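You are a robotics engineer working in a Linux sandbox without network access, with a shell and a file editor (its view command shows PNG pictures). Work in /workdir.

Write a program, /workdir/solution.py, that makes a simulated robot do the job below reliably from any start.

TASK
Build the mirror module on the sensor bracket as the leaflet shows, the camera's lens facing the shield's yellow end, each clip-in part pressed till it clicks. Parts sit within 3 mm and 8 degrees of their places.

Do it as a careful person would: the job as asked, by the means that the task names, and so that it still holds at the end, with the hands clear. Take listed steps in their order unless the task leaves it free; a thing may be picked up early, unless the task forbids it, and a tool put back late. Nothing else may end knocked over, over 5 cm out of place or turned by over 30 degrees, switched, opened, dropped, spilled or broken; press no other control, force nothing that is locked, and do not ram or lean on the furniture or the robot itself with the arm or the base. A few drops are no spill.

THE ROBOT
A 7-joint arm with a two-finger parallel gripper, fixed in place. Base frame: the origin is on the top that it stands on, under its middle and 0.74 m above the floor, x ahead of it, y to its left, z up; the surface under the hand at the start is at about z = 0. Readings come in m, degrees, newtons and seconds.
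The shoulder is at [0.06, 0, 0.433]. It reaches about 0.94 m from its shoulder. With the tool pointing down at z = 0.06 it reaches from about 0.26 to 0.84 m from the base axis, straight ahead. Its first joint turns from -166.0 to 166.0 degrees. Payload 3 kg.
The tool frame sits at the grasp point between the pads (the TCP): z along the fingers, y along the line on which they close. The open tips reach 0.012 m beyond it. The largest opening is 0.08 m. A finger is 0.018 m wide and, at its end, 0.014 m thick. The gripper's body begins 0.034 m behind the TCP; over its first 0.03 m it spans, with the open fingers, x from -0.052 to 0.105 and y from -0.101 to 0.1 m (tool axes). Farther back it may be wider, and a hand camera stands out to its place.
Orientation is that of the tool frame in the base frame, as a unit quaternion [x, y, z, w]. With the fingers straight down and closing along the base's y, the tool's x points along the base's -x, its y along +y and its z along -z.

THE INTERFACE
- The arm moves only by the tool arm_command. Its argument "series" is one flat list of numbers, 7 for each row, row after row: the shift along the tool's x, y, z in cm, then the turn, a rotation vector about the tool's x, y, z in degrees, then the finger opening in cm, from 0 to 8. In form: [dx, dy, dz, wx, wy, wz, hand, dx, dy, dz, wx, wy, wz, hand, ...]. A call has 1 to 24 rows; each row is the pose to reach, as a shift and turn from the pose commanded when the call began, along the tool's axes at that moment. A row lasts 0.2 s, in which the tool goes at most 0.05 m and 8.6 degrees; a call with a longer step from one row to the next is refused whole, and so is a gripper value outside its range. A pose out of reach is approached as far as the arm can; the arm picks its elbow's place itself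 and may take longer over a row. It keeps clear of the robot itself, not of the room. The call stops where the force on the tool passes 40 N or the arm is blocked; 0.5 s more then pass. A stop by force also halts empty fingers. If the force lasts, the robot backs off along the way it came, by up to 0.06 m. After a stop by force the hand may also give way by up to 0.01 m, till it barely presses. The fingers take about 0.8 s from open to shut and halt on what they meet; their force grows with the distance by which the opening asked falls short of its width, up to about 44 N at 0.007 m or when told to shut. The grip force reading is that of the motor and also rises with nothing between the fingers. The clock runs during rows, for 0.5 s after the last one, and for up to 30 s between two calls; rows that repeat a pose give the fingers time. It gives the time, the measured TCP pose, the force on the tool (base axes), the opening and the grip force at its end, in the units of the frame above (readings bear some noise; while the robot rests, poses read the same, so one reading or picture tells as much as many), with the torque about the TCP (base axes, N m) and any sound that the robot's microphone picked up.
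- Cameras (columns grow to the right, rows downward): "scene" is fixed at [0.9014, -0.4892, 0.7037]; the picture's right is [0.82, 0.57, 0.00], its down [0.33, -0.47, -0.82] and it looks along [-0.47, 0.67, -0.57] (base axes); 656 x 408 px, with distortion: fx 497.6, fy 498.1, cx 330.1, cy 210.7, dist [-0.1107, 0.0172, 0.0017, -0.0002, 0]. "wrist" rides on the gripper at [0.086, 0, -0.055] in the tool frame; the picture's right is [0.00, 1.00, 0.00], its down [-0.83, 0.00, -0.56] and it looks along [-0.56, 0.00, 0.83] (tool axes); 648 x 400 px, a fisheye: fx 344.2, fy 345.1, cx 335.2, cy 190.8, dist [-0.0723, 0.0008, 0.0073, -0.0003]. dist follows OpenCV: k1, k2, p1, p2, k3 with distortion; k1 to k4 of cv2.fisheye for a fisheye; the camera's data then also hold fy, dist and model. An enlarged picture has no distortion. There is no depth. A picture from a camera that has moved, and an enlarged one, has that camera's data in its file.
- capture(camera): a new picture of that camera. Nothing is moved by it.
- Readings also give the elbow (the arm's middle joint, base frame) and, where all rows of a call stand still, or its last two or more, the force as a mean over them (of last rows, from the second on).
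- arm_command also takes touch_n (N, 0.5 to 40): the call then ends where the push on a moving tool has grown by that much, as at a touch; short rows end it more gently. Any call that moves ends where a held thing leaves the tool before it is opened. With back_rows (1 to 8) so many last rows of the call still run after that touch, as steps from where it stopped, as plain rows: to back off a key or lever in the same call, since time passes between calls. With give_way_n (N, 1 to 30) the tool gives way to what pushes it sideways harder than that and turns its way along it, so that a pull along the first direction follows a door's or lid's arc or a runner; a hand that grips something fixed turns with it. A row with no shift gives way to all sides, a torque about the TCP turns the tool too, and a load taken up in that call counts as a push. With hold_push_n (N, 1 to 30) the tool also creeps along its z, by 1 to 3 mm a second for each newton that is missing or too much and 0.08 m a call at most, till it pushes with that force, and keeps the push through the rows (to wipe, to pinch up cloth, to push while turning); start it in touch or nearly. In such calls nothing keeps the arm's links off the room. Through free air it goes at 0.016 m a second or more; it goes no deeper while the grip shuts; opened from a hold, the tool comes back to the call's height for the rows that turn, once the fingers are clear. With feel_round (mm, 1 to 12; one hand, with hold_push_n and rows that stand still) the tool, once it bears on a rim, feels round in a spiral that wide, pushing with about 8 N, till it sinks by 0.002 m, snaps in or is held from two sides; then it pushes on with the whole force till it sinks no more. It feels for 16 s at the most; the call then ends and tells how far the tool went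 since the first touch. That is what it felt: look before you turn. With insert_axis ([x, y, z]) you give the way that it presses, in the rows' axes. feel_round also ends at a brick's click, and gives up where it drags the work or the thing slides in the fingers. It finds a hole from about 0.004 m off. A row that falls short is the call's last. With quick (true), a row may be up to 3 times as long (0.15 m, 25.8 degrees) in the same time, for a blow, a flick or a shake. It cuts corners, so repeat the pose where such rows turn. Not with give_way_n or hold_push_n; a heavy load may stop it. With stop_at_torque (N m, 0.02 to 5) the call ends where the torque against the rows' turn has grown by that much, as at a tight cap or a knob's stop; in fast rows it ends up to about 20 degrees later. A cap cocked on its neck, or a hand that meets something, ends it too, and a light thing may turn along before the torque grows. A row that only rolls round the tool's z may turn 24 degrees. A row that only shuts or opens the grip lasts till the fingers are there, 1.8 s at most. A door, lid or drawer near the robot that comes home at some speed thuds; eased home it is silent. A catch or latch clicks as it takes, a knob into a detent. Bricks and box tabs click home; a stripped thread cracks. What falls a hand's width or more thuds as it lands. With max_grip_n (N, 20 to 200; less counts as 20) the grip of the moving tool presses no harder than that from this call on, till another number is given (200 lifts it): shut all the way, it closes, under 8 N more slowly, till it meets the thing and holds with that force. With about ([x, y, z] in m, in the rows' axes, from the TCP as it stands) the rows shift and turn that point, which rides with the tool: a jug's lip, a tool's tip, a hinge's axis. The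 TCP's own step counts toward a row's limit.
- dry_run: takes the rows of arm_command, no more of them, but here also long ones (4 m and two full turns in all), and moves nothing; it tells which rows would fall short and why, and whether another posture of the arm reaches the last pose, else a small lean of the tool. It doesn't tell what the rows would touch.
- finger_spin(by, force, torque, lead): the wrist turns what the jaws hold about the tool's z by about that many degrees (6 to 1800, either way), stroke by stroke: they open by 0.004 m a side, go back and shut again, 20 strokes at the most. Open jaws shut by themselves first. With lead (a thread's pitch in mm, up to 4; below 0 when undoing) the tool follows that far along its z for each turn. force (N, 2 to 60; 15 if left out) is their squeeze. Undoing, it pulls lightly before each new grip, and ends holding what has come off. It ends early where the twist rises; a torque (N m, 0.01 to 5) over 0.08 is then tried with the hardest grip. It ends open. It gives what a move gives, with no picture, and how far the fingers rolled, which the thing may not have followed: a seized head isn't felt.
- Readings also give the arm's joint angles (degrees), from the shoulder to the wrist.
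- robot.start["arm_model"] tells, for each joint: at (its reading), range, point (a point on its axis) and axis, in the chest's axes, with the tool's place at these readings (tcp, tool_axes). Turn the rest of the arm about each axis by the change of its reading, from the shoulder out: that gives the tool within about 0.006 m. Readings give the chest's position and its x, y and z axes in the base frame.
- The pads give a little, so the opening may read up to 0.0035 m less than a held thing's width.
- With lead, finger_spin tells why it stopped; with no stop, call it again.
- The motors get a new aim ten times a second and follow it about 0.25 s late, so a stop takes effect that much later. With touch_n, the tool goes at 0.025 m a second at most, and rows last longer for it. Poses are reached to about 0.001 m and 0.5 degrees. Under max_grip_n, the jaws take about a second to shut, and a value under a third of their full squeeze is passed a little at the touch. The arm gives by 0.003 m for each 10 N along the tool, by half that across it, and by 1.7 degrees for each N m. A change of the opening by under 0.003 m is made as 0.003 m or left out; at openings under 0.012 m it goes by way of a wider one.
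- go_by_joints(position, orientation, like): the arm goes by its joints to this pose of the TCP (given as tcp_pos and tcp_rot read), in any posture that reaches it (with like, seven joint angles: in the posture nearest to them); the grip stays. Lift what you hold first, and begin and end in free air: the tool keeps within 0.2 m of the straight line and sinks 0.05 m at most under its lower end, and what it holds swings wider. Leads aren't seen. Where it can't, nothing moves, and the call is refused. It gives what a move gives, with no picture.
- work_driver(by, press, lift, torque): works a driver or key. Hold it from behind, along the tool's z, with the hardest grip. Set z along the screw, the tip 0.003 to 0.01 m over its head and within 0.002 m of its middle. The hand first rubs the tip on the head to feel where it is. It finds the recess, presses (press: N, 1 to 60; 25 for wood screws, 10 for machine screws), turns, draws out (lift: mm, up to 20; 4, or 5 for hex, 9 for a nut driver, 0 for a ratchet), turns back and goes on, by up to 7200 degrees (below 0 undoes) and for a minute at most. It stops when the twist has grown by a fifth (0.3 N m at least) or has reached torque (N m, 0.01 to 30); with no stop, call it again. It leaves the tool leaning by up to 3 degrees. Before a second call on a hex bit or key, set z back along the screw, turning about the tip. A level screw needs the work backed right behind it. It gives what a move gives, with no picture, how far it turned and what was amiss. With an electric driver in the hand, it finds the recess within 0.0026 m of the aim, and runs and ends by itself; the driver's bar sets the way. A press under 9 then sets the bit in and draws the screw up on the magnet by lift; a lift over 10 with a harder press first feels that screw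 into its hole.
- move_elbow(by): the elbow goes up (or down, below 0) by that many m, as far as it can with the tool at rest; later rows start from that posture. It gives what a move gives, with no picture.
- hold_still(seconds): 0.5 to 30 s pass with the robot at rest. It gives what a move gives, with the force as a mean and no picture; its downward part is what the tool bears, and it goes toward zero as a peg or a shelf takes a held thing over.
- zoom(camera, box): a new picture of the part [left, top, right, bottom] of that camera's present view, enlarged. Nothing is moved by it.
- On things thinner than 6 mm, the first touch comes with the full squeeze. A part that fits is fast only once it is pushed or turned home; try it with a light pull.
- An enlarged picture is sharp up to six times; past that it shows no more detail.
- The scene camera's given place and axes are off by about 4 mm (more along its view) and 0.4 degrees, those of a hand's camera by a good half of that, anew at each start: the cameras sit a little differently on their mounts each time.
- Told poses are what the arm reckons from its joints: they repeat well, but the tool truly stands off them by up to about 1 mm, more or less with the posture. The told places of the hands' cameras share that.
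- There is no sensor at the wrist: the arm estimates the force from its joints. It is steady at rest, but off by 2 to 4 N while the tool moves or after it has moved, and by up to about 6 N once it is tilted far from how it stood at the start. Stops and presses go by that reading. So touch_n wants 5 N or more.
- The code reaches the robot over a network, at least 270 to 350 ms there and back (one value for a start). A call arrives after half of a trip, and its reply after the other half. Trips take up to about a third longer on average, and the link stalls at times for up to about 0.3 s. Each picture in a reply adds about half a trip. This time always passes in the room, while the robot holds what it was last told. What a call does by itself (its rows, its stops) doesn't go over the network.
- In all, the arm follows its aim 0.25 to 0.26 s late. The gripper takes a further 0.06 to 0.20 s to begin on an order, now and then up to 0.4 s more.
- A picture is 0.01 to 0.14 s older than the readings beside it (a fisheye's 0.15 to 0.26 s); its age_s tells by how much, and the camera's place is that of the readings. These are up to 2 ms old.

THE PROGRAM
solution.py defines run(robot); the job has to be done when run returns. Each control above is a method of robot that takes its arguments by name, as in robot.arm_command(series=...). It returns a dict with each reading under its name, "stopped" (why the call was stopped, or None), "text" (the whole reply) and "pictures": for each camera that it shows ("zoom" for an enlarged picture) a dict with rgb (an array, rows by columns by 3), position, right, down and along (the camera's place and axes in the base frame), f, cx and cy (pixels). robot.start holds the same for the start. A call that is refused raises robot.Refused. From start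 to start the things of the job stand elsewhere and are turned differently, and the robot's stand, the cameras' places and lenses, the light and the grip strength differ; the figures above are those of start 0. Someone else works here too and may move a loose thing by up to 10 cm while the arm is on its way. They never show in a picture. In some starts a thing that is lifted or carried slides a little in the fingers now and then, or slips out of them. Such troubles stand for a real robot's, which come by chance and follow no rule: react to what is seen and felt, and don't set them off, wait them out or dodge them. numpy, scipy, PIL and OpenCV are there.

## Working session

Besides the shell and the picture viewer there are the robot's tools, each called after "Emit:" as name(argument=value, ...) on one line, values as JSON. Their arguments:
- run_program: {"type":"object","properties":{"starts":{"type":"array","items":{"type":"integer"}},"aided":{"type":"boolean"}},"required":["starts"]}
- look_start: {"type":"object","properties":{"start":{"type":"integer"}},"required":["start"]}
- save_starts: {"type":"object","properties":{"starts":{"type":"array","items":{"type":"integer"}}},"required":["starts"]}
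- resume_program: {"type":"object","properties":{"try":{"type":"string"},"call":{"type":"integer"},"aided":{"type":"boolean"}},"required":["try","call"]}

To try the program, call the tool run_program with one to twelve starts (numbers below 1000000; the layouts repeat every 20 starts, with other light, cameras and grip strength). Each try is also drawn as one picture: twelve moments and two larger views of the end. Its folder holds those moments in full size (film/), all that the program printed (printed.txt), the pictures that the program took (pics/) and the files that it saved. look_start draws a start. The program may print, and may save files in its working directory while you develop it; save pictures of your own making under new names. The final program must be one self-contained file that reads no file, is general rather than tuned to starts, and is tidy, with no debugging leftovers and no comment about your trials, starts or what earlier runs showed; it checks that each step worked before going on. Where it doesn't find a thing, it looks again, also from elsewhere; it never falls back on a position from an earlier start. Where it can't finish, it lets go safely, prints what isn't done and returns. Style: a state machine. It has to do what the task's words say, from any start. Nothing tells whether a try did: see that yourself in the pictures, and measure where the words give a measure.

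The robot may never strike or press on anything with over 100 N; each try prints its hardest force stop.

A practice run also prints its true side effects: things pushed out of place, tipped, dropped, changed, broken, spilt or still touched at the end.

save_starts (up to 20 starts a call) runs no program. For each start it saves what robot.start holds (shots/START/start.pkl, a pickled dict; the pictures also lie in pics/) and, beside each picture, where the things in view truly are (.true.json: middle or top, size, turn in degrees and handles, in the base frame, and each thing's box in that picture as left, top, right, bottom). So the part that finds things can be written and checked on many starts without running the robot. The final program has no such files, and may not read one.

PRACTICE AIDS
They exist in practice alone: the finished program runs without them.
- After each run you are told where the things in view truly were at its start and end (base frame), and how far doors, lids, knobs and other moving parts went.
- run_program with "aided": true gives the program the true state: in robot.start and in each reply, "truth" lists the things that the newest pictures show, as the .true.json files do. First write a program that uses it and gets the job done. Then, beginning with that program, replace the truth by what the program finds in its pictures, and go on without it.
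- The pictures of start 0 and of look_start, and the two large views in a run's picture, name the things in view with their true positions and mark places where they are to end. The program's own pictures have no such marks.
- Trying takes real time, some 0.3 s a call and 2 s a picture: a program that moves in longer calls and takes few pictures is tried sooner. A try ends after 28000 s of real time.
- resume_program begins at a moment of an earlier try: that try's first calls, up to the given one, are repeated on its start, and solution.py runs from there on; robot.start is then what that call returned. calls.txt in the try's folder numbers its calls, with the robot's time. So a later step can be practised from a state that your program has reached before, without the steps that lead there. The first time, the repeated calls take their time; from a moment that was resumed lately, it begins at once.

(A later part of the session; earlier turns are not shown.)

```bash
cd /workdir; ls; wc -l src/*; cat dev/build.sh dev/sum.sh dev/resume.sh
```

```text
__pycache__
dev
mont.py
pics
runs
shots
solution.py
src
start0
   179 src/10_geom.py
   148 src/20_shape.py
    79 src/25_models.py
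   152 src/27_parts.py
   109 src/30_fit.py
   106 src/40_find.py
   244 src/45_bench.py
   180 src/47_hunt.py
    69 src/50_arm.py
    91 src/55_room.py
   239 src/60_plan.py
    95 src/62_route.py
   103 src/70_robot.py
   561 src/80_job.py
  2355 total
#!/bin/bash
# build.sh [extra file]: src/*.py (+ an experiment that redefines run) -> solution.py
cd /workdir && cat src/*.py $1 > solution.py && python3 -m py_compile solution.py && wc -l solution.py
#!/bin/bash
# sum.sh RUN: the notable lines of each log
for d in /workdir/runs/$(printf %03d $1)_*; do echo "--- ${d##*_} $(tail -1 $d/printed.txt)"; grep -h "LOST\|B frame\|TRUE\|failed\|refused\|Stuck\|Error\|40 N\|out of reach\|heard\|w 0 lean" $d/log.txt | cut -c1-${2:-130} | head -${3:-12}; done
#!/bin/bash
# resume.sh RUN SNAP [extra.py]: builds solution.py that starts from a snapshot; prints the call to resume from
cd /workdir; python3 - $1 $2 > /tmp/res.py <<'P'
import sys,glob,pickle,base64,zlib
a=sys.argv[1].split('.'); d=pickle.load(open(glob.glob(f'/workdir/runs/{int(a[0]):03d}_'+('start'+a[1] if a[1:] else '*'))[0]+'/snaps.pk','rb')); d['snap']=d.pop('snaps')[int(sys.argv[2])]
print('import zlib,base64\nRESUME=True\nRESUME_DATA=_pk.loads(zlib.decompress(base64.b64decode(%r)))'%base64.b64encode(zlib.compress(pickle.dumps(d))))
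print('call',d['snap']['call'],'t',d['snap']['t'],file=sys.stderr)
P
cat src/*.py dev/log.py /tmp/res.py $3 > solution.py
```

```bash
cd /workdir; cat src/80_job.py
```

```text
# -------------------------------------------------------------------------------- the state machine

SURE = 0.5                  # share of a drawing's edges that a picture must bear out
HELD = 0.4                  # the same for a part between the fingers or in its seat
TOUCH, PRESS = 8, 31        # newtons that count as a touch, and those of the hardest press
LOOKS = 14                  # pictures in one round of a search

Lead = namedtuple("Lead", "rank part middle radius")


class Stuck(Exception):
    """The job can't be taken further."""


class Job:
    """Each state is a method that does one step, checks it and gives the next state."""

    def __init__(self, robot):
        self.robot, self.arm = robot, Arm(robot)
        self.eyes = Eyes(robot, self.arm)
        self.parts = [Part(kind) for kind, _, _ in LEAFLET_STEPS]
        self.room = Room(self.parts)
        self.planner = Planner(self.arm.model, self.room)
        self.router = Router(self.planner)
        self.step, self.tries = 0, Counter()
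        self.part = self.move = None
        self.in_hand = None         # pose of the held part in the tool's frame
        self.last_seen = None       # where a part was before it went missing
        self.looks, self.leads, self.followed = 0, [], []
        self.trouble = None

    def run(self):
        state = self.find_bracket
        while state is not None:
            try:
                state = state()
            except Exception as trouble:
                self.say(_tb.format_exc())  #dbg
                state = self.give_up if self.trouble is None else None
                self.trouble = self.trouble or trouble
        left = [kind.name for kind, _, _ in LEAFLET_STEPS[self.step:]]
        print(f"Not fitted: {', '.join(left)} ({self.trouble})." if left else "The mirror module is built.")

    # .................................................................................. helpers

    def count(self, what, most):
        """Counts a try at something for the present step, and gives up after the last."""
        self.tries[self.step, what] += 1
        if self.tries[self.step, what] > most:
            raise Stuck(f"too many tries to {what}")
        return self.tries[self.step, what]

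    def travel(self, goal):
        """Goes through free air to a posture.  Tells whether it got there."""
        load = None if self.in_hand is None else (self.part, self.in_hand)
        shun = []
        for _ in range(4):
            chain = self.router.route(self.arm.joints, goal, max(self.arm.width, self.arm.opening), load, shun)
            if chain is None:
                return False
            try:
                for leg in zip(chain, chain[1:]):
                    if not self.arm.swing(leg[1]):
                        return False
                self.arm.settle()
                return True
            except self.robot.Refused as refusal:
                self.say(f"refused: {refusal}")  #dbg
                shun.append(leg)
        return False

    def face(self, target, distance, **options):
        """Brings the camera to face a point."""
        postures = self.router.viewpoints(target, distance, self.arm.joints, self.eyes.place, **options)
        return any(self.travel(posture) for posture in postures[:4])

    def views_round(self, middle, points, turned):
        """Pictures from up to three sides, enlarged if there are points that they are to take in."""
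        bearing = np.degrees(np.arctan2(middle[1], middle[0])) + turned
        for side in (0, 120, 240):
            if self.face(middle, 0.3, headings=bearing + side + np.arange(-30, 31, 10), slant=25):
                yield self.eyes.wide() if points is None else self.eyes.close(points)

    def plan_of(self, view, but=None):
        return Plan(view, self.room.bracket, self.room.shapes(but) + self.eyes.hand())

    def seat(self):
        _, at, height = LEAFLET_STEPS[self.step]
        return self.room.bracket @ pose(np.r_[at, height] * MM)

    def missing(self):
        return [part for part in self.parts if part.where is None]

    def holds(self):
        return -4 * MM < self.arm.width - self.move.width < 1.5 * MM

    def is_home(self, where):
        """Whether the present part, seen in this pose, is fitted."""
        kind = self.part.kind
        if kind.clicks:
            return self.arm.clicks > 0 and kind.alike(where, self.seat(), 4 * MM, 8)
        return kind.alike(where, self.seat(), 2.5 * MM, 6)

    def grip(self):
        return self.move.grip(inverse(self.in_hand))

    # ........................................................................ getting to know the bench

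    def bracket_in(self, view, guesses):
        fits = [fit_on_table(view, BRACKET, guess @ about_z(half), 10, 5, self.eyes.hand(), 0.4)
                for guess in guesses for half in (0, 180)]
        return max(fits, key=lambda fit: fit[1], default=(None, 0))

    def find_bracket(self):
        """The fixed camera tells roughly where the bracket is; the hand's camera makes sure."""
        self.arm.line(raised(self.arm.tool, max(0.33 - self.arm.tool[2, 3], 0)), 0.04)
        scene = self.eyes.scene()
        guess, share = self.bracket_in(scene, bracket_guesses(scene))
        places = [about_z(bearing) @ pose((0.5, 0, 0)) for bearing in (0, 50, -50, 100, -100)]
        for place in [guess] * (share > 0.35) + places:
            if not self.face(place[:3, 3], 0.5):
                continue
            wide = self.eyes.wide()
            where, share = self.bracket_in(wide, bracket_guesses(wide))
            self.say(f"bracket {share:.2f}")  #dbg
            if share > 0.4:
                self.room.bracket = where
                return lambda: self.find_leaflet([scene, wide])
        raise Stuck("the bracket was not found")

    def find_leaflet(self, views):
        """The leaflet is the tallest thing in the arm's way."""
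        where, score = fit_leaflet([self.plan_of(view) for view in views])
        self.say(f"leaflet {score:.2f} {where[:2, 3]} {yaw_of(where):.0f}")  #dbg
        if score < 0.55 and len(views) < 4:
            self.face(apply(self.room.bracket, [0.12 * (-1)**len(views), 0.12, 0]), 0.5)
            return lambda: self.find_leaflet([*views, self.eyes.wide()])
        self.room.leaflet, self.room.floor = where, CARTON_HEIGHT
        return self.measure_bracket

    def measure_bracket(self):
        """Views from three sides give the bracket's true pose and how the camera sits on the hand."""
        views, rough, hands = [], [], []
        turned = 40 * self.count("measure the bracket", 3)
        for view in self.views_round(self.room.bracket[:3, 3], apply(self.room.bracket, BRACKET.hull), turned):
            where, share = fit_on_table(view, BRACKET, self.room.bracket, 8, 3, self.eyes.hand(), 0.4)
            self.say(f"  view {share:.2f} {where[:2, 3]}")  #dbg
            if share > 0.4:
                views, rough, hands = [*views, view], [*rough, where], [*hands, self.eyes.hand()]
        if len(views) < 2:
            return self.measure_bracket
        bracket, mount, share = calibrate(views, rough, hands)
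        self.say(f"calibrated {share:.2f} {bracket[:2, 3] * 1000} {yaw_of(bracket):.2f} {mount[:3, 3] * 1000} {turn_of(mount)}")  #dbg
        if share < 0.4:
            return self.measure_bracket
        self.room.bracket, self.eyes.mount, self.room.bench = bracket, mount, Bench(bracket)
        return self.survey

    def survey(self):
        """Looks at whatever of the bench isn't explained yet, till all parts and cartons are known."""
        self.leads = sorted((lead for lead in self.leads if lead.part.where is None), key=first)
        if self.leads:
            self.followed.append(self.leads.pop(0))
            return lambda: self.examine(*self.followed[-1][1:])
        bench = self.room.bench
        open_ = bench.unexplained(self.room.shapes(), self.arm.model.shoulder)
        worth = cv2.GaussianBlur(open_.astype(np.float32), (0, 0), 7) * open_
        self.say(f"survey: {open_.sum()} open, worth {worth.max():.2f}, missing {[p.kind.name for p in self.missing()]}")  #dbg
        if not self.missing() and (self.last_seen is not None or worth.max() < 0.3 or self.looks >= LOOKS - 1):
            return self.choose
        self.looks += 1
        if not open_.any() or self.looks % LOOKS == 0:
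            return self.widen_search
        if self.last_seen is not None:
            worth = np.sqrt(worth) * np.exp(-np.linalg.norm(bench.points - self.last_seen, axis=-1) / 0.1)
        target = bench.points[np.unravel_index(np.argmax(worth), worth.shape)]
        bench.looks += 0.5 * (np.linalg.norm(bench.points - target, axis=-1) < 0.05)
        if self.face(target, 0.42):
            self.take_stock(self.eyes.wide())
        return self.survey

    def widen_search(self):
        """Starts a new round in which the missing parts may lie in any way; after that, trusts no place."""
        self.looks = LOOKS * -(-self.looks // LOOKS)
        if self.looks > 3 * LOOKS:
            raise Stuck(f"the {self.missing()[0].kind.name} was not found")
        for part in self.parts:
            part.fallen |= part.where is None and self.looks != 2 * LOOKS
            if self.looks == 2 * LOOKS and not part.seated:
                part.where = None
        self.followed = []
        self.room.bench.forget()
        return self.survey

    def take_stock(self, wide):
        """Enlarges each unknown patch of a picture to see whether it is a missing part."""
        plan, done = self.plan_of(wide), []
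        for _ in range(12):
            kinds = {part.kind for part in self.missing() if not part.fallen}
            guesses = [(score, kind, where) for kind in kinds for score, where in plan.guesses(kind)
                       if all(np.linalg.norm(where[:3, 3] - at) > 0.04 for at in done)]
            if not guesses:
                break
            _, kind, where = max(guesses, key=lambda guess: guess[0] + 2 * guess[1].radius)
            done.append(where[:3, 3])
            round_it = level(circle(max(kind.radius + 0.02, 0.085), where[:2, 3], facets=8), 0.015)
            for part in self.recognise(self.plan_of(self.eyes.close(round_it))):
                plan.hide(part.kind.shape, part.where)
        for part in self.missing():
            if part.fallen:
                self.note_leads(plan, part)
        self.room.bench.add(plan)
        self.room.bench.outline_cartons(self.room.shapes())

    def recognise(self, plan):
        """Gives a place to each missing part that a close picture shows."""
        while True:
            parts = {part.kind: part for part in self.missing() if not part.fallen}.values()
            fits = [(*plan.best_fit(part.kind), part) for part in parts]
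            self.say("   " + " ".join(f"{p.kind.name}={s:.2f}" for s, _, p in fits if s))  #dbg
            share, where, part = max(fits, key=first, default=(0, None, None))
            if share < SURE:
                return
            part.where = where
            plan.hide(part.kind.shape, where)
            yield part

    def note_leads(self, plan, part):
        """Places where a fallen part may be: new patches of its tone, and the bracket."""
        lost_at = self.room.bracket[:3, 3] if self.last_seen is None else self.last_seen
        leads = [Lead(0.3, part, self.room.bracket[:3, 3], 0.14)]
        for outline, patch in plan.patches_like(part.kind, 0.2):
            centre, radius = cv2.minEnclosingCircle(plan.points(outline)[:, :2].astype(np.float32))
            rank = np.linalg.norm(centre - lost_at[:2]) + 0.25 * (not self.room.bench.was_bare(patch))
            if rank < 0.35 or self.room.bench.was_bare(patch) or self.looks > LOOKS:
                leads.append(Lead(rank, part, np.r_[centre, 0], np.clip(radius, 0.03, 0.14)))
        self.leads += [lead for lead in leads if not any(
            old.part is part and np.linalg.norm(old.middle - lead.middle) < 0.04 for old in self.followed)]
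        self.say(f"   leads {[(round(l.rank, 2), l.middle[:2], round(l.radius, 3)) for l in self.leads]}")  #dbg

    def examine(self, part, middle, radius):
        """Looks from three sides for a part that may lie in any way within `radius` of a point."""
        kind, things = part.kind, self.room.shapes(but=part)
        round_it = level(circle(min(radius + kind.shape.size, 0.15), middle[:2], facets=12), max(middle[2], 0.02))
        traces = [Traces(view, things + self.eyes.hand(), kind.tone)
                  for view in self.views_round(middle, round_it, 40 * self.count("examine a part", 40))]
        _, share, where = hunt(traces, kind, middle, radius, things, part.where) if len(traces) > 1 else (0, 0, None)
        self.say(f"  examine {kind.name} {middle} r {radius:.2f} views {len(traces)} share {share:.2f} " + ("" if where is None else f"{apply(where, kind.shape.middle)} tilt {180 - lean_of(where):.0f}"))  #dbg
        if radius > 0.06 and share > HELD:
            return lambda: self.examine(part, apply(where, kind.shape.middle), 0.02)
        if share < SURE:
            return self.survey if part.where is None else self.search([part])
        if kind is SENSOR_LENS and where[2, 2] < 0:                 # its two faces are alike
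            where = where @ pose(2 * kind.shape.middle) @ about_x(180)
        if part is self.part and self.is_home(where):
            return self.next_step
        at_rest = kind.at_rest(where)
        part.where, part.fallen = (where, True) if at_rest is None else (at_rest, False)
        return self.survey if self.missing() else self.choose

    def search(self, parts):
        """Forgets where these parts were and has the survey look for them."""
        self.last_seen = (self.arm.tool if parts[0].where is None else parts[0].where)[:3, 3] * [1, 1, 0]
        for part in parts:
            part.where = None
        self.looks, self.leads, self.followed = 0, [], []
        self.room.floor = CARTON_HEIGHT
        self.room.bench.forget()
        return self.survey

    # ............................................................................ fetching a part

    def choose(self):
        """Plans the next move of the part that the leaflet asks for."""
        kind = LEAFLET_STEPS[self.step][0]
        self.count(f"fetch the {kind.name}", 20)
        self.room.floor = 1.5 * MM
        loose = sorted((part for part in self.parts if part.kind is kind and not part.seated), key=lambda part: not part.fallen)
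        for plan in (lambda part: self.planner.next_move(part, self.seat()), self.planner.drag_move):
            for self.part in loose[:1] if loose[0].fallen else loose:
                self.move = plan(self.part)
                if self.move is not None:
                    self.say(f"== {kind.name}: cost {self.move.cost:.1f} w {self.move.width * 1000:.0f} lean {lean_of(self.move.pick.tool):.0f} > {lean_of(self.move.put.tool):.0f} seat {self.move.put.seat} tilt {180 - lean_of(self.move.pick.where):.0f} > {180 - lean_of(self.move.put.where):.0f}")  #dbg
                    self.part.where = self.move.pick.where
                    return self.approach
        return self.look_around

    def look_around(self):
        """Takes a closer look at a part that the hand can't get at, and measures the cartons near it."""
        room, middle = self.room, self.part.where[:3, 3]
        turned = 40 * self.count(f"get at the {self.part.kind.name}", 4)
        room.floor = CARTON_HEIGHT
        near = [outline.mean(axis=0) for outline in room.bench.cartons if np.linalg.norm(outline - middle, axis=1).min() < 0.25]
        plans = [self.plan_of(view) for view in self.views_round(np.mean([middle, *near], axis=0), None, turned)]
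        for plan in plans:
            room.bench.add(plan)
        room.bench.outline_cartons(room.shapes())
        for outline in room.bench.cartons if len(plans) > 1 else ():
            if np.linalg.norm(outline - middle, axis=1).min() < 0.25:
                shape, where, share = fit_carton(plans, outline)
                self.say(f"  carton {share:.2f} {where[:2, 3]} {shape.high - shape.low}")  #dbg
                room.cartons += [(shape, where)] * (share > 0.62)
        self.planner.refused.clear()
        return self.search([part for part in self.parts if not part.seated and gap(part.where, self.part.where)[0] < 0.2])

    def approach(self):
        """Goes to the part and makes sure that it still lies where it was seen."""
        part, pick = self.part, self.move.pick
        self.arm.jaws(self.move.span + PLAY)
        if not self.travel(pick.joints):
            self.planner.refused.append(pick.tool)
            return self.choose
        if not self.look_again(part):
            return self.search([part])
        grip = self.move.grip(inverse(pick.where) @ pick.tool)
        station = self.planner.station(part, part.where, grip, lifted=self.move.width > 0)
        if np.isinf(station.costs[0]) or not part.kind.alike(pick.where, part.where, 0.008, 6):
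            return self.choose
        self.move = self.move._replace(pick=station.stop(grip, 0))
        return self.grasp if self.move.width else self.drag

    def look_again(self, part):
        """Measures a loose part from close by.  Tells whether it was there."""
        kind, before = part.kind, part.where
        plan = self.plan_of(self.eyes.close(apply(before, kind.shape.grown(0.02))), but=part)
        spins = kind.round and abs(before[2, 2]) > 0.99
        middle = pose(apply(before, kind.shape.middle))
        starts = [middle @ about_z(angle) @ inverse(middle) @ before for angle in range(0, 1 if spins or part.fallen else 360, 90)]
        fits = [fit_on_table(plan.view, kind.shape, start, 6, 0 if spins else 6, plan.things) for start in starts]
        where, share = max(fits, key=lambda fit: fit[1] + 0.04 * (fit is fits[0]))
        if share < SURE and not part.fallen:
            share, where = plan.best_fit(kind)
        self.say(f"  look {[round(f[1], 2) for f in fits]} {share:.2f}")  #dbg
        if share < (HELD if part.fallen else SURE):
            return False
        if spins:
            where = pose(where[:3, 3], before[:3, :3])
        level_frame = pose(where[:3, 3])
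        shifted = fit_freely(plan.view, [(kind.shape, where)], level_frame, (3, 3, 0.4, 0.01, 0.01, 0.01), plan.things)[0]
        part.where = shifted @ inverse(level_frame) @ where
        self.say(f"    moved {(part.where - before)[:3, 3] * 1000} {gap(before, where)[1]:.1f}")  #dbg
        return True

    def drag(self):
        """Draws the part along the bench under the shut fingertips."""
        arm, part, pick, put = self.arm, self.part, self.move.pick, self.move.put
        shift = pose((put.where - pick.where)[:3, 3])
        if arm.line(pose(pick.way) @ pick.tool) and arm.line(pick.tool, touch_n=TOUCH):
            idle = arm.force
            arm.line(raised(pick.tool, -15 * MM), 0.002, touch_n=5)
            arm.bear(idle + 5 * UP)
            self.say(f"  drag touch {(arm.tool - pick.tool)[:3, 3] * 1000} {arm.force}")  #dbg
            arm.line(shift @ arm.tool, 0.006, **arm.pushing(6, -UP))
            self.say(f"  drag end {(arm.tool - put.tool)[:3, 3] * 1000} {arm.force}")  #dbg
            part.where = shift @ part.where
        else:
            self.planner.refused.append(pick.tool)
        arm.line(raised(arm.tool, 8 * MM))
        arm.line(pose(pick.way) @ arm.tool)
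        return self.choose if self.look_again(part) else self.search([part])

    def grasp(self):
        """Takes the part and lifts it; the opening tells whether it is held."""
        part, pick, arm = self.part, self.move.pick, self.arm
        above = pose(pick.way) @ pick.tool
        if arm.line(above) and arm.line(pick.tool, touch_n=TOUCH):
            arm.jaws(0)
            self.say(f"  grasp off {(inverse(pick.tool) @ arm.tool)[:3, 3] * 1000} width {arm.width * 1000:.1f}")  #dbg
            if self.holds():
                self.in_hand, part.where = inverse(pick.tool) @ part.where, None
                arm.line(above)
                return self.carry
            arm.jaws(self.move.span + PLAY)
        elif arm.stopped is None:
            self.planner.refused.append(pick.tool)
        self.say(f"  grasp failed {arm.stopped} {gap(arm.tool, pick.tool)}")  #dbg
        arm.line(above)
        if self.count("grasp", 12) % 2 == 0:
            self.planner.refused.append(pick.tool)
        near = [other for other in self.parts if not other.seated and gap(other.where, part.where)[0] < 0.25]
        return self.search([part, *near])

    def carry(self):
        arrived = self.holds() and self.travel(self.move.put.joints)
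        if not self.holds():
            return self.lost
        if not arrived:
            self.planner.refused.append(self.move.put.tool)
            return self.replan
        return self.line_up

    def replan(self):
        """Finds a place for the part as it now sits in the fingers."""
        move = self.planner.next_move(self.part, self.seat(), self.grip()) if self.count("carry", 12) % 4 else None
        self.say(f"  replan {move and (move.cost, move.put.seat)}")  #dbg
        if move is None:
            return self.put_aside
        self.move = move
        return self.carry

    def put_aside(self):
        """Makes for the bench, to start afresh with this part."""
        stop = self.planner.anywhere(self.part, self.grip())
        if stop is None:
            raise Stuck(f"there is no place for the {self.part.kind.name}")
        self.move, self.part.fallen = self.move._replace(put=stop), True
        return self.carry

    def lost(self):
        self.say(f"  LOST at {self.arm.tool[:3, 3]} {self.arm.stopped}")  #dbg
        self.in_hand, self.part.fallen = None, True
        self.arm.jaws(self.move.span + SEAT_PLAY)
        self.arm.line(raised(self.arm.tool, max(CARTON_HEIGHT + 0.04 - self.arm.tool[2, 3], 0)))
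        self.arm.jaws(0.08)
        return self.search([self.part])

    # ............................................................................ putting it in

    def line_up(self):
        """Holds the part just over its place and measures how it sits in the fingers."""
        arm, put, kind = self.arm, self.move.put, self.part.kind
        self.count("line up", 20)
        over = pose(unit(put.way) * (kind.depth * put.seat + 15 * MM)) @ put.where
        arm.line(over @ inverse(self.in_hand), touch_n=TOUCH)
        if not self.holds():
            return self.lost
        view = self.eyes.close(apply(arm.tool @ self.in_hand, kind.shape.grown(0.006)))
        in_hand, share = fit_held(view, kind.shape, arm.tool, self.in_hand, self.eyes.hand())
        _snap(self, "held", tool=arm.tool, width=arm.width)  #dbg
        self.say(f"  in hand {share:.2f} {(in_hand @ inverse(self.in_hand))[:3, 3] * 1000} {turn_of(in_hand @ inverse(self.in_hand))} snap {len(_snaps) - 1}")  #dbg
        if share > HELD:
            self.in_hand = in_hand
        if np.isinf(self.planner.station(self.part, raised(put.where, 0.5 * MM), self.grip(), put.seat).costs[0]):
            arm.line(pose(put.way) @ put.tool)
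            return self.replan
        if not put.seat:
            return self.set_down
        view = self.eyes.close(apply(put.where, level(oblong(0.1, 0.1), 0)))
        seat = self.seat_in(view, put.where, [(kind.shape, arm.tool @ self.in_hand)])
        return lambda: self.insert(seat)

    def seat_in(self, view, seat, others):
        """A seat's pose as this picture shows it."""
        built = [(BRACKET, self.room.bracket), *[(part.kind.shape, part.where) for part in self.parts if part.seated]]
        seen, share = fit_freely(view, built, seat, (0.6, 0.6, 0.6, 0.15, 0.15, 0.2), others + self.eyes.hand())
        self.say(f"  seat {share:.2f} {(seen - seat)[:3, 3] * 1000} {turn_of(seen @ inverse(seat))}")  #dbg
        return seen if share > 0.35 else seat

    def bear_down(self, home, hardest):
        """Lowers the tool towards a pose and presses ever harder, till the part is home or goes no
        further.  Tells whether the part has entered its seat."""
        arm, kind, idle = self.arm, self.part.kind, self.arm.force
        arm.line(home, 0.002, touch_n=6)
        for _ in range(14):
            push, height = (arm.force - idle)[2], (arm.tool - home)[2, 3]
            self.say(f"  press {(arm.tool - home)[:3, 3] * 1000} {arm.force - idle} {arm.clicks}")  #dbg
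            entered = height < kind.depth - MM
            if ((arm.clicks > 0 if kind.clicks else height < MM) or push > (hardest if entered else min(hardest, TOUCH))
                    or self.in_hand is not None and not self.holds()):
                break
            arm.bear(idle + min(max(push, 6) + 7, hardest + 2) * UP)
        arm.bear(idle + 2 * UP)
        return entered or arm.clicks > 0

    def insert(self, seat):
        """Lowers the part into its seat and, if it is held near its middle, presses it home."""
        arm, kind = self.arm, self.part.kind
        home = seat @ inverse(self.in_hand)
        for height in (4, 1.5):
            arm.line(raised(home, kind.depth + height * MM), 0.004, touch_n=TOUCH)
        self.say(f"  over {(arm.tool - home)[:3, 3] * 1000} {turn_of(arm.tool @ inverse(home))}")  #dbg
        entered = self.bear_down(home, 4 if kind.askew(inverse(self.in_hand)) else PRESS)
        if not self.holds():
            return self.lost
        if entered:
            return self.let_go
        arm.line(raised(home, kind.depth + 10 * MM))
        return self.line_up if self.count("set the part in", 9) % 3 else self.put_aside

    def let_go(self):
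        self.arm.jaws(self.move.span + SEAT_PLAY)
        self.part.where, self.in_hand = self.move.put.where, None
        self.arm.line(raised(self.arm.tool, WAY))
        return self.check_seat

    def check_seat(self):
        """Sees whether the part is home, lies loose in its seat or is somewhere else."""
        part, kind, seat = self.part, self.part.kind, self.move.put.where
        view = self.eyes.close(np.vstack([apply(seat, kind.shape.hull), apply(seat, level(oblong(0.1, 0.1), 0))]))
        seat, others = self.seat_in(view, seat, [(kind.shape, seat)]), self.room.shapes(part) + self.eyes.hand()
        heights = (0,) if self.arm.clicks > 0 else np.arange(0, kind.depth, 2.5 * MM)
        where, share = max((fit_freely(view, [(kind.shape, raised(seat, height))], raised(seat, height), (0.5, 0.5, 3, 2, 2, 1), others)
                            for height in heights), key=lambda fit: fit[1])
        self.say(f"  check {share:.2f} {(where - seat)[:3, 3] * 1000} {turn_of(inverse(seat) @ where)}")  #dbg
        if share > HELD and self.is_home(where):
            return self.next_step
        if share > HELD and kind.alike(where, seat, kind.depth, 6) and self.count("press the part home", 9) % 3:
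            part.where = where
            return self.press_on
        part.fallen = True
        return lambda: self.examine(part, apply(seat, kind.shape.middle), 0.02)

    def press_on(self):
        """Presses a part that lies loose in its seat with the shut fingertips."""
        arm, part = self.arm, self.part
        stop = self.planner.press_stop(part)
        if stop is None:
            return self.check_seat
        above = pose(stop.way) @ stop.tool
        arm.jaws(0)
        if self.travel(stop.joints) and arm.line(above) and arm.line(stop.tool, touch_n=TOUCH):
            self.bear_down(raised(stop.tool, (self.seat() - part.where)[2, 3] - HOVER), PRESS)
            arm.line(stop.tool)
            arm.line(above)
        else:
            self.planner.refused.append(stop.tool)
        return self.check_seat

    def next_step(self):
        self.part.where, self.part.seated, self.part.fallen = self.seat(), True, False
        self.part, self.step, self.arm.clicks = None, self.step + 1, 0
        if self.step == len(LEAFLET_STEPS):
            return self.withdraw
        return self.survey if self.missing() else self.choose

    def set_down(self):
        """Puts the part on the bench, to take it again with another grip."""
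        arm, part, put = self.arm, self.part, self.move.put
        goal = put.where @ inverse(self.in_hand)
        arm.line(pose(unit(put.way) * 6 * MM) @ goal, touch_n=TOUCH)
        arm.line(raised(goal, -2 * MM), 0.002, touch_n=5)
        self.say(f"  set down {(arm.tool - goal)[:3, 3] * 1000} {arm.force}")  #dbg
        if not self.holds():
            return self.lost
        arm.jaws(self.move.span + PLAY)
        part.where, self.in_hand = put.where, None
        arm.line(pose(put.way) @ goal)
        if self.trouble:
            return self.withdraw
        return (lambda: self.examine(part, apply(put.where, part.kind.shape.middle), 0.03)) if part.fallen else self.choose

    def give_up(self):
        """Puts down what the hand holds."""
        stop = None if self.in_hand is None else self.planner.anywhere(self.part, self.grip())
        if stop is None or not self.travel(stop.joints) or not self.holds():
            return self.withdraw
        self.move = self.move._replace(put=stop)
        return self.set_down

    def withdraw(self):
        """Leaves the hand open and clear of everything."""
        if self.in_hand is not None:
            self.arm.line(raised(self.arm.tool, -self.arm.tool[2, 3]), touch_n=TOUCH)
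            self.arm.jaws(self.move.span + PLAY)
        self.arm.line(raised(self.arm.tool, 0.08))


def run(robot):
    Job(robot).run()
```

```bash
cd /workdir; cat src/10_geom.py src/20_shape.py src/25_models.py
```

```text
"""Builds the mirror module on the sensor bracket.

The hand camera finds the bracket and the parts by fitting their drawings to the edges in its
pictures.  A state machine then fetches each part in the leaflet's order, lines it up over its
seat, presses it home and checks it.  Lengths are in metres, drawings in millimetres, angles in
degrees; a pose is a 4 x 4 matrix.
"""
import itertools
from collections import Counter, namedtuple
from functools import cached_property

import cv2
import numpy as np
from scipy.sparse import csr_matrix
from scipy.sparse.csgraph import dijkstra
from scipy.spatial import ConvexHull
from scipy.spatial.transform import Rotation

MM = 0.001
UP = np.array([0.0, 0.0, 1.0])
DOWN = np.diag([-1.0, 1.0, -1.0, 1.0])          # the tool pointing down, closing along y


# ---------------------------------------------------------------------------------------- poses

def turn(vector):
    """Rotation matrix of a rotation vector in degrees."""
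    return cv2.Rodrigues(np.radians(np.asarray(vector, float)))[0]


def turn_of(matrix):
    """Rotation vector, in degrees, of a rotation matrix or a pose."""
    return Rotation.from_matrix(matrix[:3, :3]).as_rotvec(degrees=True)


def pose(position=(0, 0, 0), rotation=None):
    out = np.eye(4)
    out[:3, 3] = position
    if rotation is not None:
        out[:3, :3] = rotation
    return out


def poses(positions, rotations=np.eye(3)):
    out = np.tile(np.eye(4), (len(positions), 1, 1))
    out[:, :3, 3], out[:, :3, :3] = positions, rotations
    return out


def about_x(angle):
    return pose(rotation=turn([angle, 0, 0]))


def about_y(angle):
    return pose(rotation=turn([0, angle, 0]))


def about_z(angle):
    return pose(rotation=turn([0, 0, angle]))


def nudge(six):
    """Pose of a shift in millimetres and a rotation vector in degrees."""
    return pose(np.asarray(six[:3]) * MM, turn(six[3:6]))


def inverse(a):
    return pose(-a[:3, :3].T @ a[:3, 3], a[:3, :3].T)


def apply(a, points):
    """Points moved by a pose; with many poses, one set of points for each."""
    if a.ndim == 3:
        return np.asarray(points, float) @ a[:, :3, :3].transpose(0, 2, 1) + a[:, None, :3, 3]
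    return np.asarray(points, float) @ a[:3, :3].T + a[:3, 3]


def raised(a, height):
    return pose((0, 0, height)) @ a


def yaw_of(a):
    return np.degrees(np.arctan2(a[1, 0], a[0, 0]))


def lean_of(tools):
    """How far the fingers point away from straight down."""
    return np.degrees(np.arccos(np.clip(-tools[..., 2, 2], -1, 1)))


def wrap(angle, period=360):
    return (angle + period / 2) % period - period / 2


def unit(vectors):
    vectors = np.asarray(vectors, float)
    return vectors / (np.linalg.norm(vectors, axis=-1, keepdims=True) + 1e-12)


def gap(a, b):
    """Distance and angle between two poses."""
    return np.linalg.norm(a[:3, 3] - b[:3, 3]), np.linalg.norm(turn_of(inverse(a) @ b))


# ------------------------------------------------------------------------------------- pictures

class View:
    """A picture with its camera.  `mount` corrects the camera's told place."""

    def __init__(self, picture, mount=None):
        self.rgb = np.ascontiguousarray(picture["rgb"])
        axes = np.array([picture["right"], picture["down"], picture["along"]], float).T
        self.told = pose(picture["position"], Rotation.from_matrix(axes).as_matrix())
        self.focal = np.array([picture["f"], picture.get("fy", picture["f"])], float)
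        self.middle = np.array([picture["cx"], picture["cy"]], float)
        self.model = picture.get("model") if picture.get("dist") is not None else None
        self.dist = np.asarray(picture["dist"], float) if self.model else None
        self.camera = self.told if mount is None else self.told @ mount
        self.hidden = None
        self._slopes = {}

    def _distort(self, xy):
        k = self.dist
        r2 = np.sum(xy * xy, axis=1, keepdims=True)
        if self.model == "fisheye":
            r = np.sqrt(r2) + 1e-12
            t = np.arctan(r)
            return xy * t * (1 + t**2 * (k[0] + t**2 * (k[1] + t**2 * (k[2] + t**2 * k[3])))) / r
        r2 = np.minimum(r2, 1.5)
        x, y = xy[:, :1], xy[:, 1:]
        skew = np.hstack([2 * k[2] * x * y + k[3] * (r2 + 2 * x * x),
                          k[2] * (r2 + 2 * y * y) + 2 * k[3] * x * y])
        return xy * (1 + r2 * (k[0] + r2 * (k[1] + r2 * k[4]))) + skew

    def pixels(self, local):
        """Pixels of points given in the camera's frame."""
        xy = local[:, :2] / np.maximum(local[:, 2:], 1e-4)
        return (self._distort(xy) if self.model else xy) * self.focal + self.middle

    def project(self, points):
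        return self.pixels(apply(inverse(self.camera), np.reshape(points, (-1, 3))))

    def rays(self, pixels):
        """Unit directions, in the base frame, along which these pixels look."""
        pixels = np.asarray(pixels, float).reshape(-1, 1, 2)
        matrix = np.array([[self.focal[0], 0, self.middle[0]], [0, self.focal[1], self.middle[1]], [0, 0, 1]])
        if self.model == "fisheye":
            xy = cv2.fisheye.undistortPoints(pixels, matrix, self.dist[:4])
        else:
            xy = cv2.undistortPoints(pixels, matrix, self.dist)
        return unit(np.c_[xy.reshape(-1, 2), np.ones(len(pixels))]) @ self.camera[:3, :3].T

    def on_level(self, pixels, height):
        """Where these pixels meet a level plane."""
        rays, eye = self.rays(pixels), self.camera[:3, 3]
        return eye + rays * ((height - eye[2]) / np.minimum(rays[:, 2], -1e-3))[:, None]

    def shows(self, pixels, margin=3):
        rows, columns = self.rgb.shape[:2]
        u, v = pixels[:, 0], pixels[:, 1]
        ok = (u >= margin) & (u < columns - 1 - margin) & (v >= margin) & (v < rows - 1 - margin)
        if self.hidden is not None:
            ok[ok] = self.hidden[v[ok].astype(int), u[ok].astype(int)] == 0
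        return ok

    def slopes(self, blur):
        """The smoothed picture and its derivatives along the columns and the rows."""
        if blur not in self._slopes:
            smooth = cv2.GaussianBlur(self.rgb.astype(np.float32), (0, 0), blur)
            self._slopes[blur] = (smooth, cv2.Sobel(smooth, cv2.CV_32F, 1, 0, scale=1 / 8),
                                  cv2.Sobel(smooth, cv2.CV_32F, 0, 1, scale=1 / 8))
        return self._slopes[blur]


def sample(image, pixels):
    """Values of an image at an array (rows, columns, 2) of pixels."""
    return cv2.remap(image, np.ascontiguousarray(pixels, np.float32), None, cv2.INTER_LINEAR,
                     borderMode=cv2.BORDER_REPLICATE)


# ------------------------------------------------------------------------------------- drawings

def oblong(width, length, radius=0.0, at=(0, 0)):
    """Corners of a rectangle, rounded with three facets where a radius is given."""
    angles = np.radians([0, 30, 60, 90] if radius else [45])
    corners = [np.array([sx * (width / 2 - radius), sy * (length / 2 - radius)])
               + radius * np.array([np.cos(a + k * np.pi / 2), np.sin(a + k * np.pi / 2)])
               for k, (sx, sy) in enumerate([(1, 1), (-1, 1), (-1, -1), (1, -1)]) for a in angles]
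    return np.array(corners) + at


def circle(radius, at=(0, 0), first=0, last=360, facets=32):
    angles = np.radians(np.linspace(first, last, facets + 1))
    points = radius * np.c_[np.cos(angles), np.sin(angles)] + at
    return points[:-1] if last - first == 360 else points


def level(outline, z):
    return np.c_[outline, np.broadcast_to(z, len(outline))]


def prism(outline, bottom, top):
    return np.vstack([level(outline, bottom), level(outline, top)])


def block(width, length, bottom, top, radius=0.0, bevel=0.0, at=(0, 0)):
    """A box with rounded upright edges and a bevel round its top."""
    body = prism(oblong(width, length, radius, at), bottom, top - bevel)
    if not bevel:
        return body
    cap = oblong(width - 2 * bevel, length - 2 * bevel, max(radius - bevel, 0.3) if radius else 0, at)
    return np.vstack([body, level(cap, top)])


def closed(points):
    return np.vstack([points, points[:1]])


def lattice(low, high, step):
    """Points, about `step` apart, on the faces of a box given by two corners."""
    counts = np.ceil(np.abs(np.subtract(high, low)) / step).astype(int)
    cells = np.array(list(np.ndindex(*counts + 1)))
    cells = cells[np.any((cells == 0) | (cells == counts), axis=1)]
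    return low + np.subtract(high, low) * cells / np.maximum(counts, 1)


def faces_of(corners):
    """Planes (normal, offset) of the convex hull of some points, and its edges with their faces."""
    hull = ConvexHull(corners)
    planes, face = [], []
    for equation in hull.equations:
        same = [k for k, plane in enumerate(planes) if plane[:3] @ equation[:3] > 0.99995]
        face.append(same[0] if same else len(planes))
        if not same:
            planes.append(equation)
    edges = []
    for k, triangle in enumerate(hull.simplices):
        for corner, other in enumerate(hull.neighbors[k]):
            if other > k and face[other] != face[k]:
                edges.append((*np.delete(triangle, corner), planes[face[k]][:3], planes[face[other]][:3]))
    return np.array(planes), edges


def crosses(planes, points, eye):
    """Which of the lines from the points to the eye pass through the convex body."""
    depth = points @ planes[:, :3].T + planes[:, 3] + 0.12 * MM
    rate = (eye - points) @ planes[:, :3].T
    with np.errstate(divide="ignore", invalid="ignore"):
        at = -depth / rate
    enters = np.where(rate < 0, at, 0).max(axis=1)
    leaves = np.where(rate >= 0, at, 1).min(axis=1)
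    return np.maximum(enters, 0) < np.minimum(leaves, 1)


def beyond(points, low, high):
    """Distances of points from a box."""
    out = np.maximum(np.maximum(low - points, points - high), 0)
    return np.sqrt(np.einsum("nj,nj->n", out, out))


class Shape:
    """Convex solids, with lines marked on their upward faces; knows which edges a camera sees."""

    def __init__(self, solids, marks=(), step=1.2, plain=()):
        self.solids = [np.asarray(s, float) * MM for s in (*solids, *plain)]
        self.corners = np.vstack([*self.solids, *[np.asarray(m, float) * MM for m in marks]])
        self.planes, edges, first = [], [], 0
        for k, solid in enumerate(self.solids):
            planes, own = faces_of(solid)
            self.planes.append(planes)
            if k < len(solids):
                edges += [(a + first, b + first, m, n, m @ n < 0.82) for a, b, m, n in own]
            first += len(solid)
        for mark in marks:
            edges += [(first + k, first + k + 1, UP, UP, True) for k in range(len(mark) - 1)]
            first += len(mark)
        ends, share, normals, sharp = [], [], [], []
        for a, b, m, n, crease in edges:
            count = int(round(np.linalg.norm(self.corners[a] - self.corners[b]) / (step * MM) + 0.1))
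            ends += [(a, b)] * count
            share += [(k + 0.5) / count for k in range(count)]
            normals += [(m, n)] * count
            sharp += [crease] * count
        self.ends, self.share = np.array(ends), np.array(share)[:, None]
        self.normals, self.sharp = np.array(normals), np.array(sharp)
        a, b = self.corners[self.ends[:, 0]], self.corners[self.ends[:, 1]]
        self.points, self.tangents = a + (b - a) * self.share, unit(b - a)
        body = np.vstack(self.solids)
        self.hull = body[ConvexHull(body).vertices]
        self.low, self.high = body.min(axis=0), body.max(axis=0)
        self.middle = (self.low + self.high) / 2
        self.size = np.linalg.norm(self.hull - self.middle, axis=1).max()
        self.bounds = [(solid.min(axis=0), solid.max(axis=0)) for solid in self.solids]

    def grown(self, margin):
        """The hull, enlarged by about this much."""
        return self.middle + (self.hull - self.middle) * (1 + margin / self.size)

    def hides(self, points, eye):
        out = np.zeros(len(points), bool)
        for planes in self.planes:
            out[~out] = crosses(planes, points[~out], eye)
        return out

    def seen_from(self, eye):
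        """Indices of the edge points in sight of an eye given in the shape's frame."""
        facing = np.einsum("nkj,nj->nk", self.normals, unit(eye - self.points)) > 0.02
        index = np.flatnonzero((facing[:, 0] ^ facing[:, 1]) | (facing.all(axis=1) & self.sharp))
        return index[~self.hides(self.points[index], eye)]

    def outline_from(self, eye):
        """Indices of the edge points with nothing of the shape before or behind them."""
        facing = np.einsum("nkj,nj->nk", self.normals, eye - self.points) > 0
        index = np.flatnonzero(facing[:, 0] ^ facing[:, 1])
        return index[~self.hides(2 * self.points[index] - eye, eye)]

    def distance(self, points, radii, limit):
        """How far balls, given in the shape's frame, stay from it; no more than `limit` is told."""
        out = np.full(len(points), limit)
        index = np.flatnonzero(beyond(points, self.low, self.high) - radii < limit)
        for bounds, planes in zip(self.bounds, self.planes) if len(index) else ():
            boxed = beyond(points[index], *bounds)
            close = boxed - radii[index] < out[index]
            near = index[close]
            flat = np.max(points[near] @ planes[:, :3].T + planes[:, 3], axis=1)
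            out[near] = np.minimum(out[near], np.where(flat > 0, np.maximum(flat, boxed[close]), flat) - radii[near])
        return out


def rounded(width, length, height, radius, bevel):
    """A box standing at z = 0 that is bevelled round its top and its foot."""
    foot = level(oblong(width - 2 * bevel, length - 2 * bevel, radius - bevel), 0)
    return np.vstack([block(width, length, bevel, height, radius, bevel), foot])


def puck(radius, height):
    return np.vstack([level(circle(radius - 1), 0), prism(circle(radius), 1, height - 1),
                      level(circle(radius - 1), height)])


def label(outline, z):
    return closed(level(outline, z + 0.15))


def pocket(width, length, height, at):
    """The four walls, with their lead-in, round a seat of the bracket."""
    section = [(3, 0), (3, height), (1.5, height), (0, height - 1.5), (0, 0)]
    rings = np.array([level(oblong(width + 2 * out, length + 2 * out, 0, at), DECK + z) for out, z in section])
    return [np.vstack([rings[:, k], rings[:, (k + 1) % 4]]) for k in range(4)]


DECK = 22.0                 # height of the bracket's upper face
CAMERA_AT, SHIELD_AT, HUMIDITY_AT, LENS_AT, BUTTON_AT = (-43, -2), (-43, 55), (43, -8), (43, 48), (0, -72)


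def draw_bracket():
    solids = [block(219.6, 223.6, 0, 9.4), block(159.9, 191.9, DECK - 3.2, DECK - 0.1, 14),
              block(24, 16, DECK, DECK + 11, 2.5, 1.8, BUTTON_AT),
              *pocket(36.6, 42.6, 7, CAMERA_AT), *pocket(36.6, 32.6, 5, SHIELD_AT),
              *pocket(28.6, 18.6, 6, HUMIDITY_AT)]
    solids += [block(49, 4, DECK, DECK + 7, 1.8, 1.5, (x, y)) for x in (-43, 43) for y in (-34.6, 84.6)]
    solids += [block(26.2, 22.2, DECK, DECK + 5, at=(x, -67.5)) for x in (-85.1, 85.1)]
    plain = [block(9, 9, DECK, DECK + 10, at=(x, -67.5)) for x in (-88, 88)]
    marks = [closed(level(circle(12, LENS_AT), DECK))]
    for side in (0, 180):
        marks += [level(circle(r, LENS_AT, side - 48, side + 48, 8), DECK + 18) for r in (21.8, 23.5)]
        for first in (side - 48, side - 16, side + 16):
            outer, ledge, rim = (circle(r, LENS_AT, first, first + 32, 2) for r in (23.4, 16.4, 20.4))
            plain.append(np.vstack([prism(outer, DECK, DECK + 17.9), prism(ledge, DECK, DECK + 10),
                                    level(rim, DECK + 16)]))
    return Shape(solids, marks, 2.0, plain)


def draw_camera():
    barrel = [[x, y, z + 15] for y in (21, 29) for x, z in circle(6.4, facets=20)]
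    fins = [block(1.6, 25, 22, 23.9, at=(x, -4.3)) for x in range(-12, 13, 6)]
    return Shape([rounded(36, 42, 22.1, 2.1, 1), barrel, *fins], [label(oblong(24, 8.1, 0, (0, 15)), 22.1)])


def draw_shield():
    def wedge(outline, top=None):
        slope = 16 + outline[:, 1] * 10 / 32
        return np.vstack([level(outline, slope), level(outline, 0 if top is None else top)])
    ribs = [wedge(oblong(32, 0.9, 0, (0, y)), 16.7 + y * 10 / 32) for y in range(-4, 13, 4)]
    return Shape([wedge(oblong(36.05, 32.05)), wedge(oblong(30, 7, 0, (0, -12.5)), 13.25), *ribs])


def draw_stem():
    return Shape([block(33.6, 25.6, 0, 11.1), block(33.6, 25.6, 11.1, 18, 2, 3), block(18, 16, 18, 48, 4.8),
                  block(26, 21.2, 48, 52, 3.6), block(16, 12, 52, 61, 2, 1.8)])


BRACKET = draw_bracket()
CAMERA = draw_camera()
SHIELD = draw_shield()
STEM = draw_stem()
HUMIDITY = Shape([rounded(28, 18, 17, 2, 1)], [label(oblong(2.1, 10.1, 0, (x, 0)), 17) for x in range(-8, 9, 4)], 0.8)
LENS = Shape([puck(16, 12)], step=0.8)
LIGHT = Shape([puck(20, 16)], [label(circle(14), 16)], 1.0)
COVER = Shape([block(56, 130, 0, 36, 4.2, 3)],
              [label(oblong(32.1, 2.5, 0, (0, y)), 36) for y in range(-30, 31, 10)], 1.6)
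HEAD = Shape([np.vstack([block(210, 56, 7, 26, 20, 1.7), level(oblong(196, 42, 13), 0)])],
             [label(oblong(202, 48, 16), 26)], 2.0)

CUBE = Shape([block(100, 100, 0, 100)], step=2)
LEAFLET = Shape([np.array([[x, y, z] for x in (-211, 211) for y, z in ((-97, 0), (40, 266), (97, 0))])], step=10)
```

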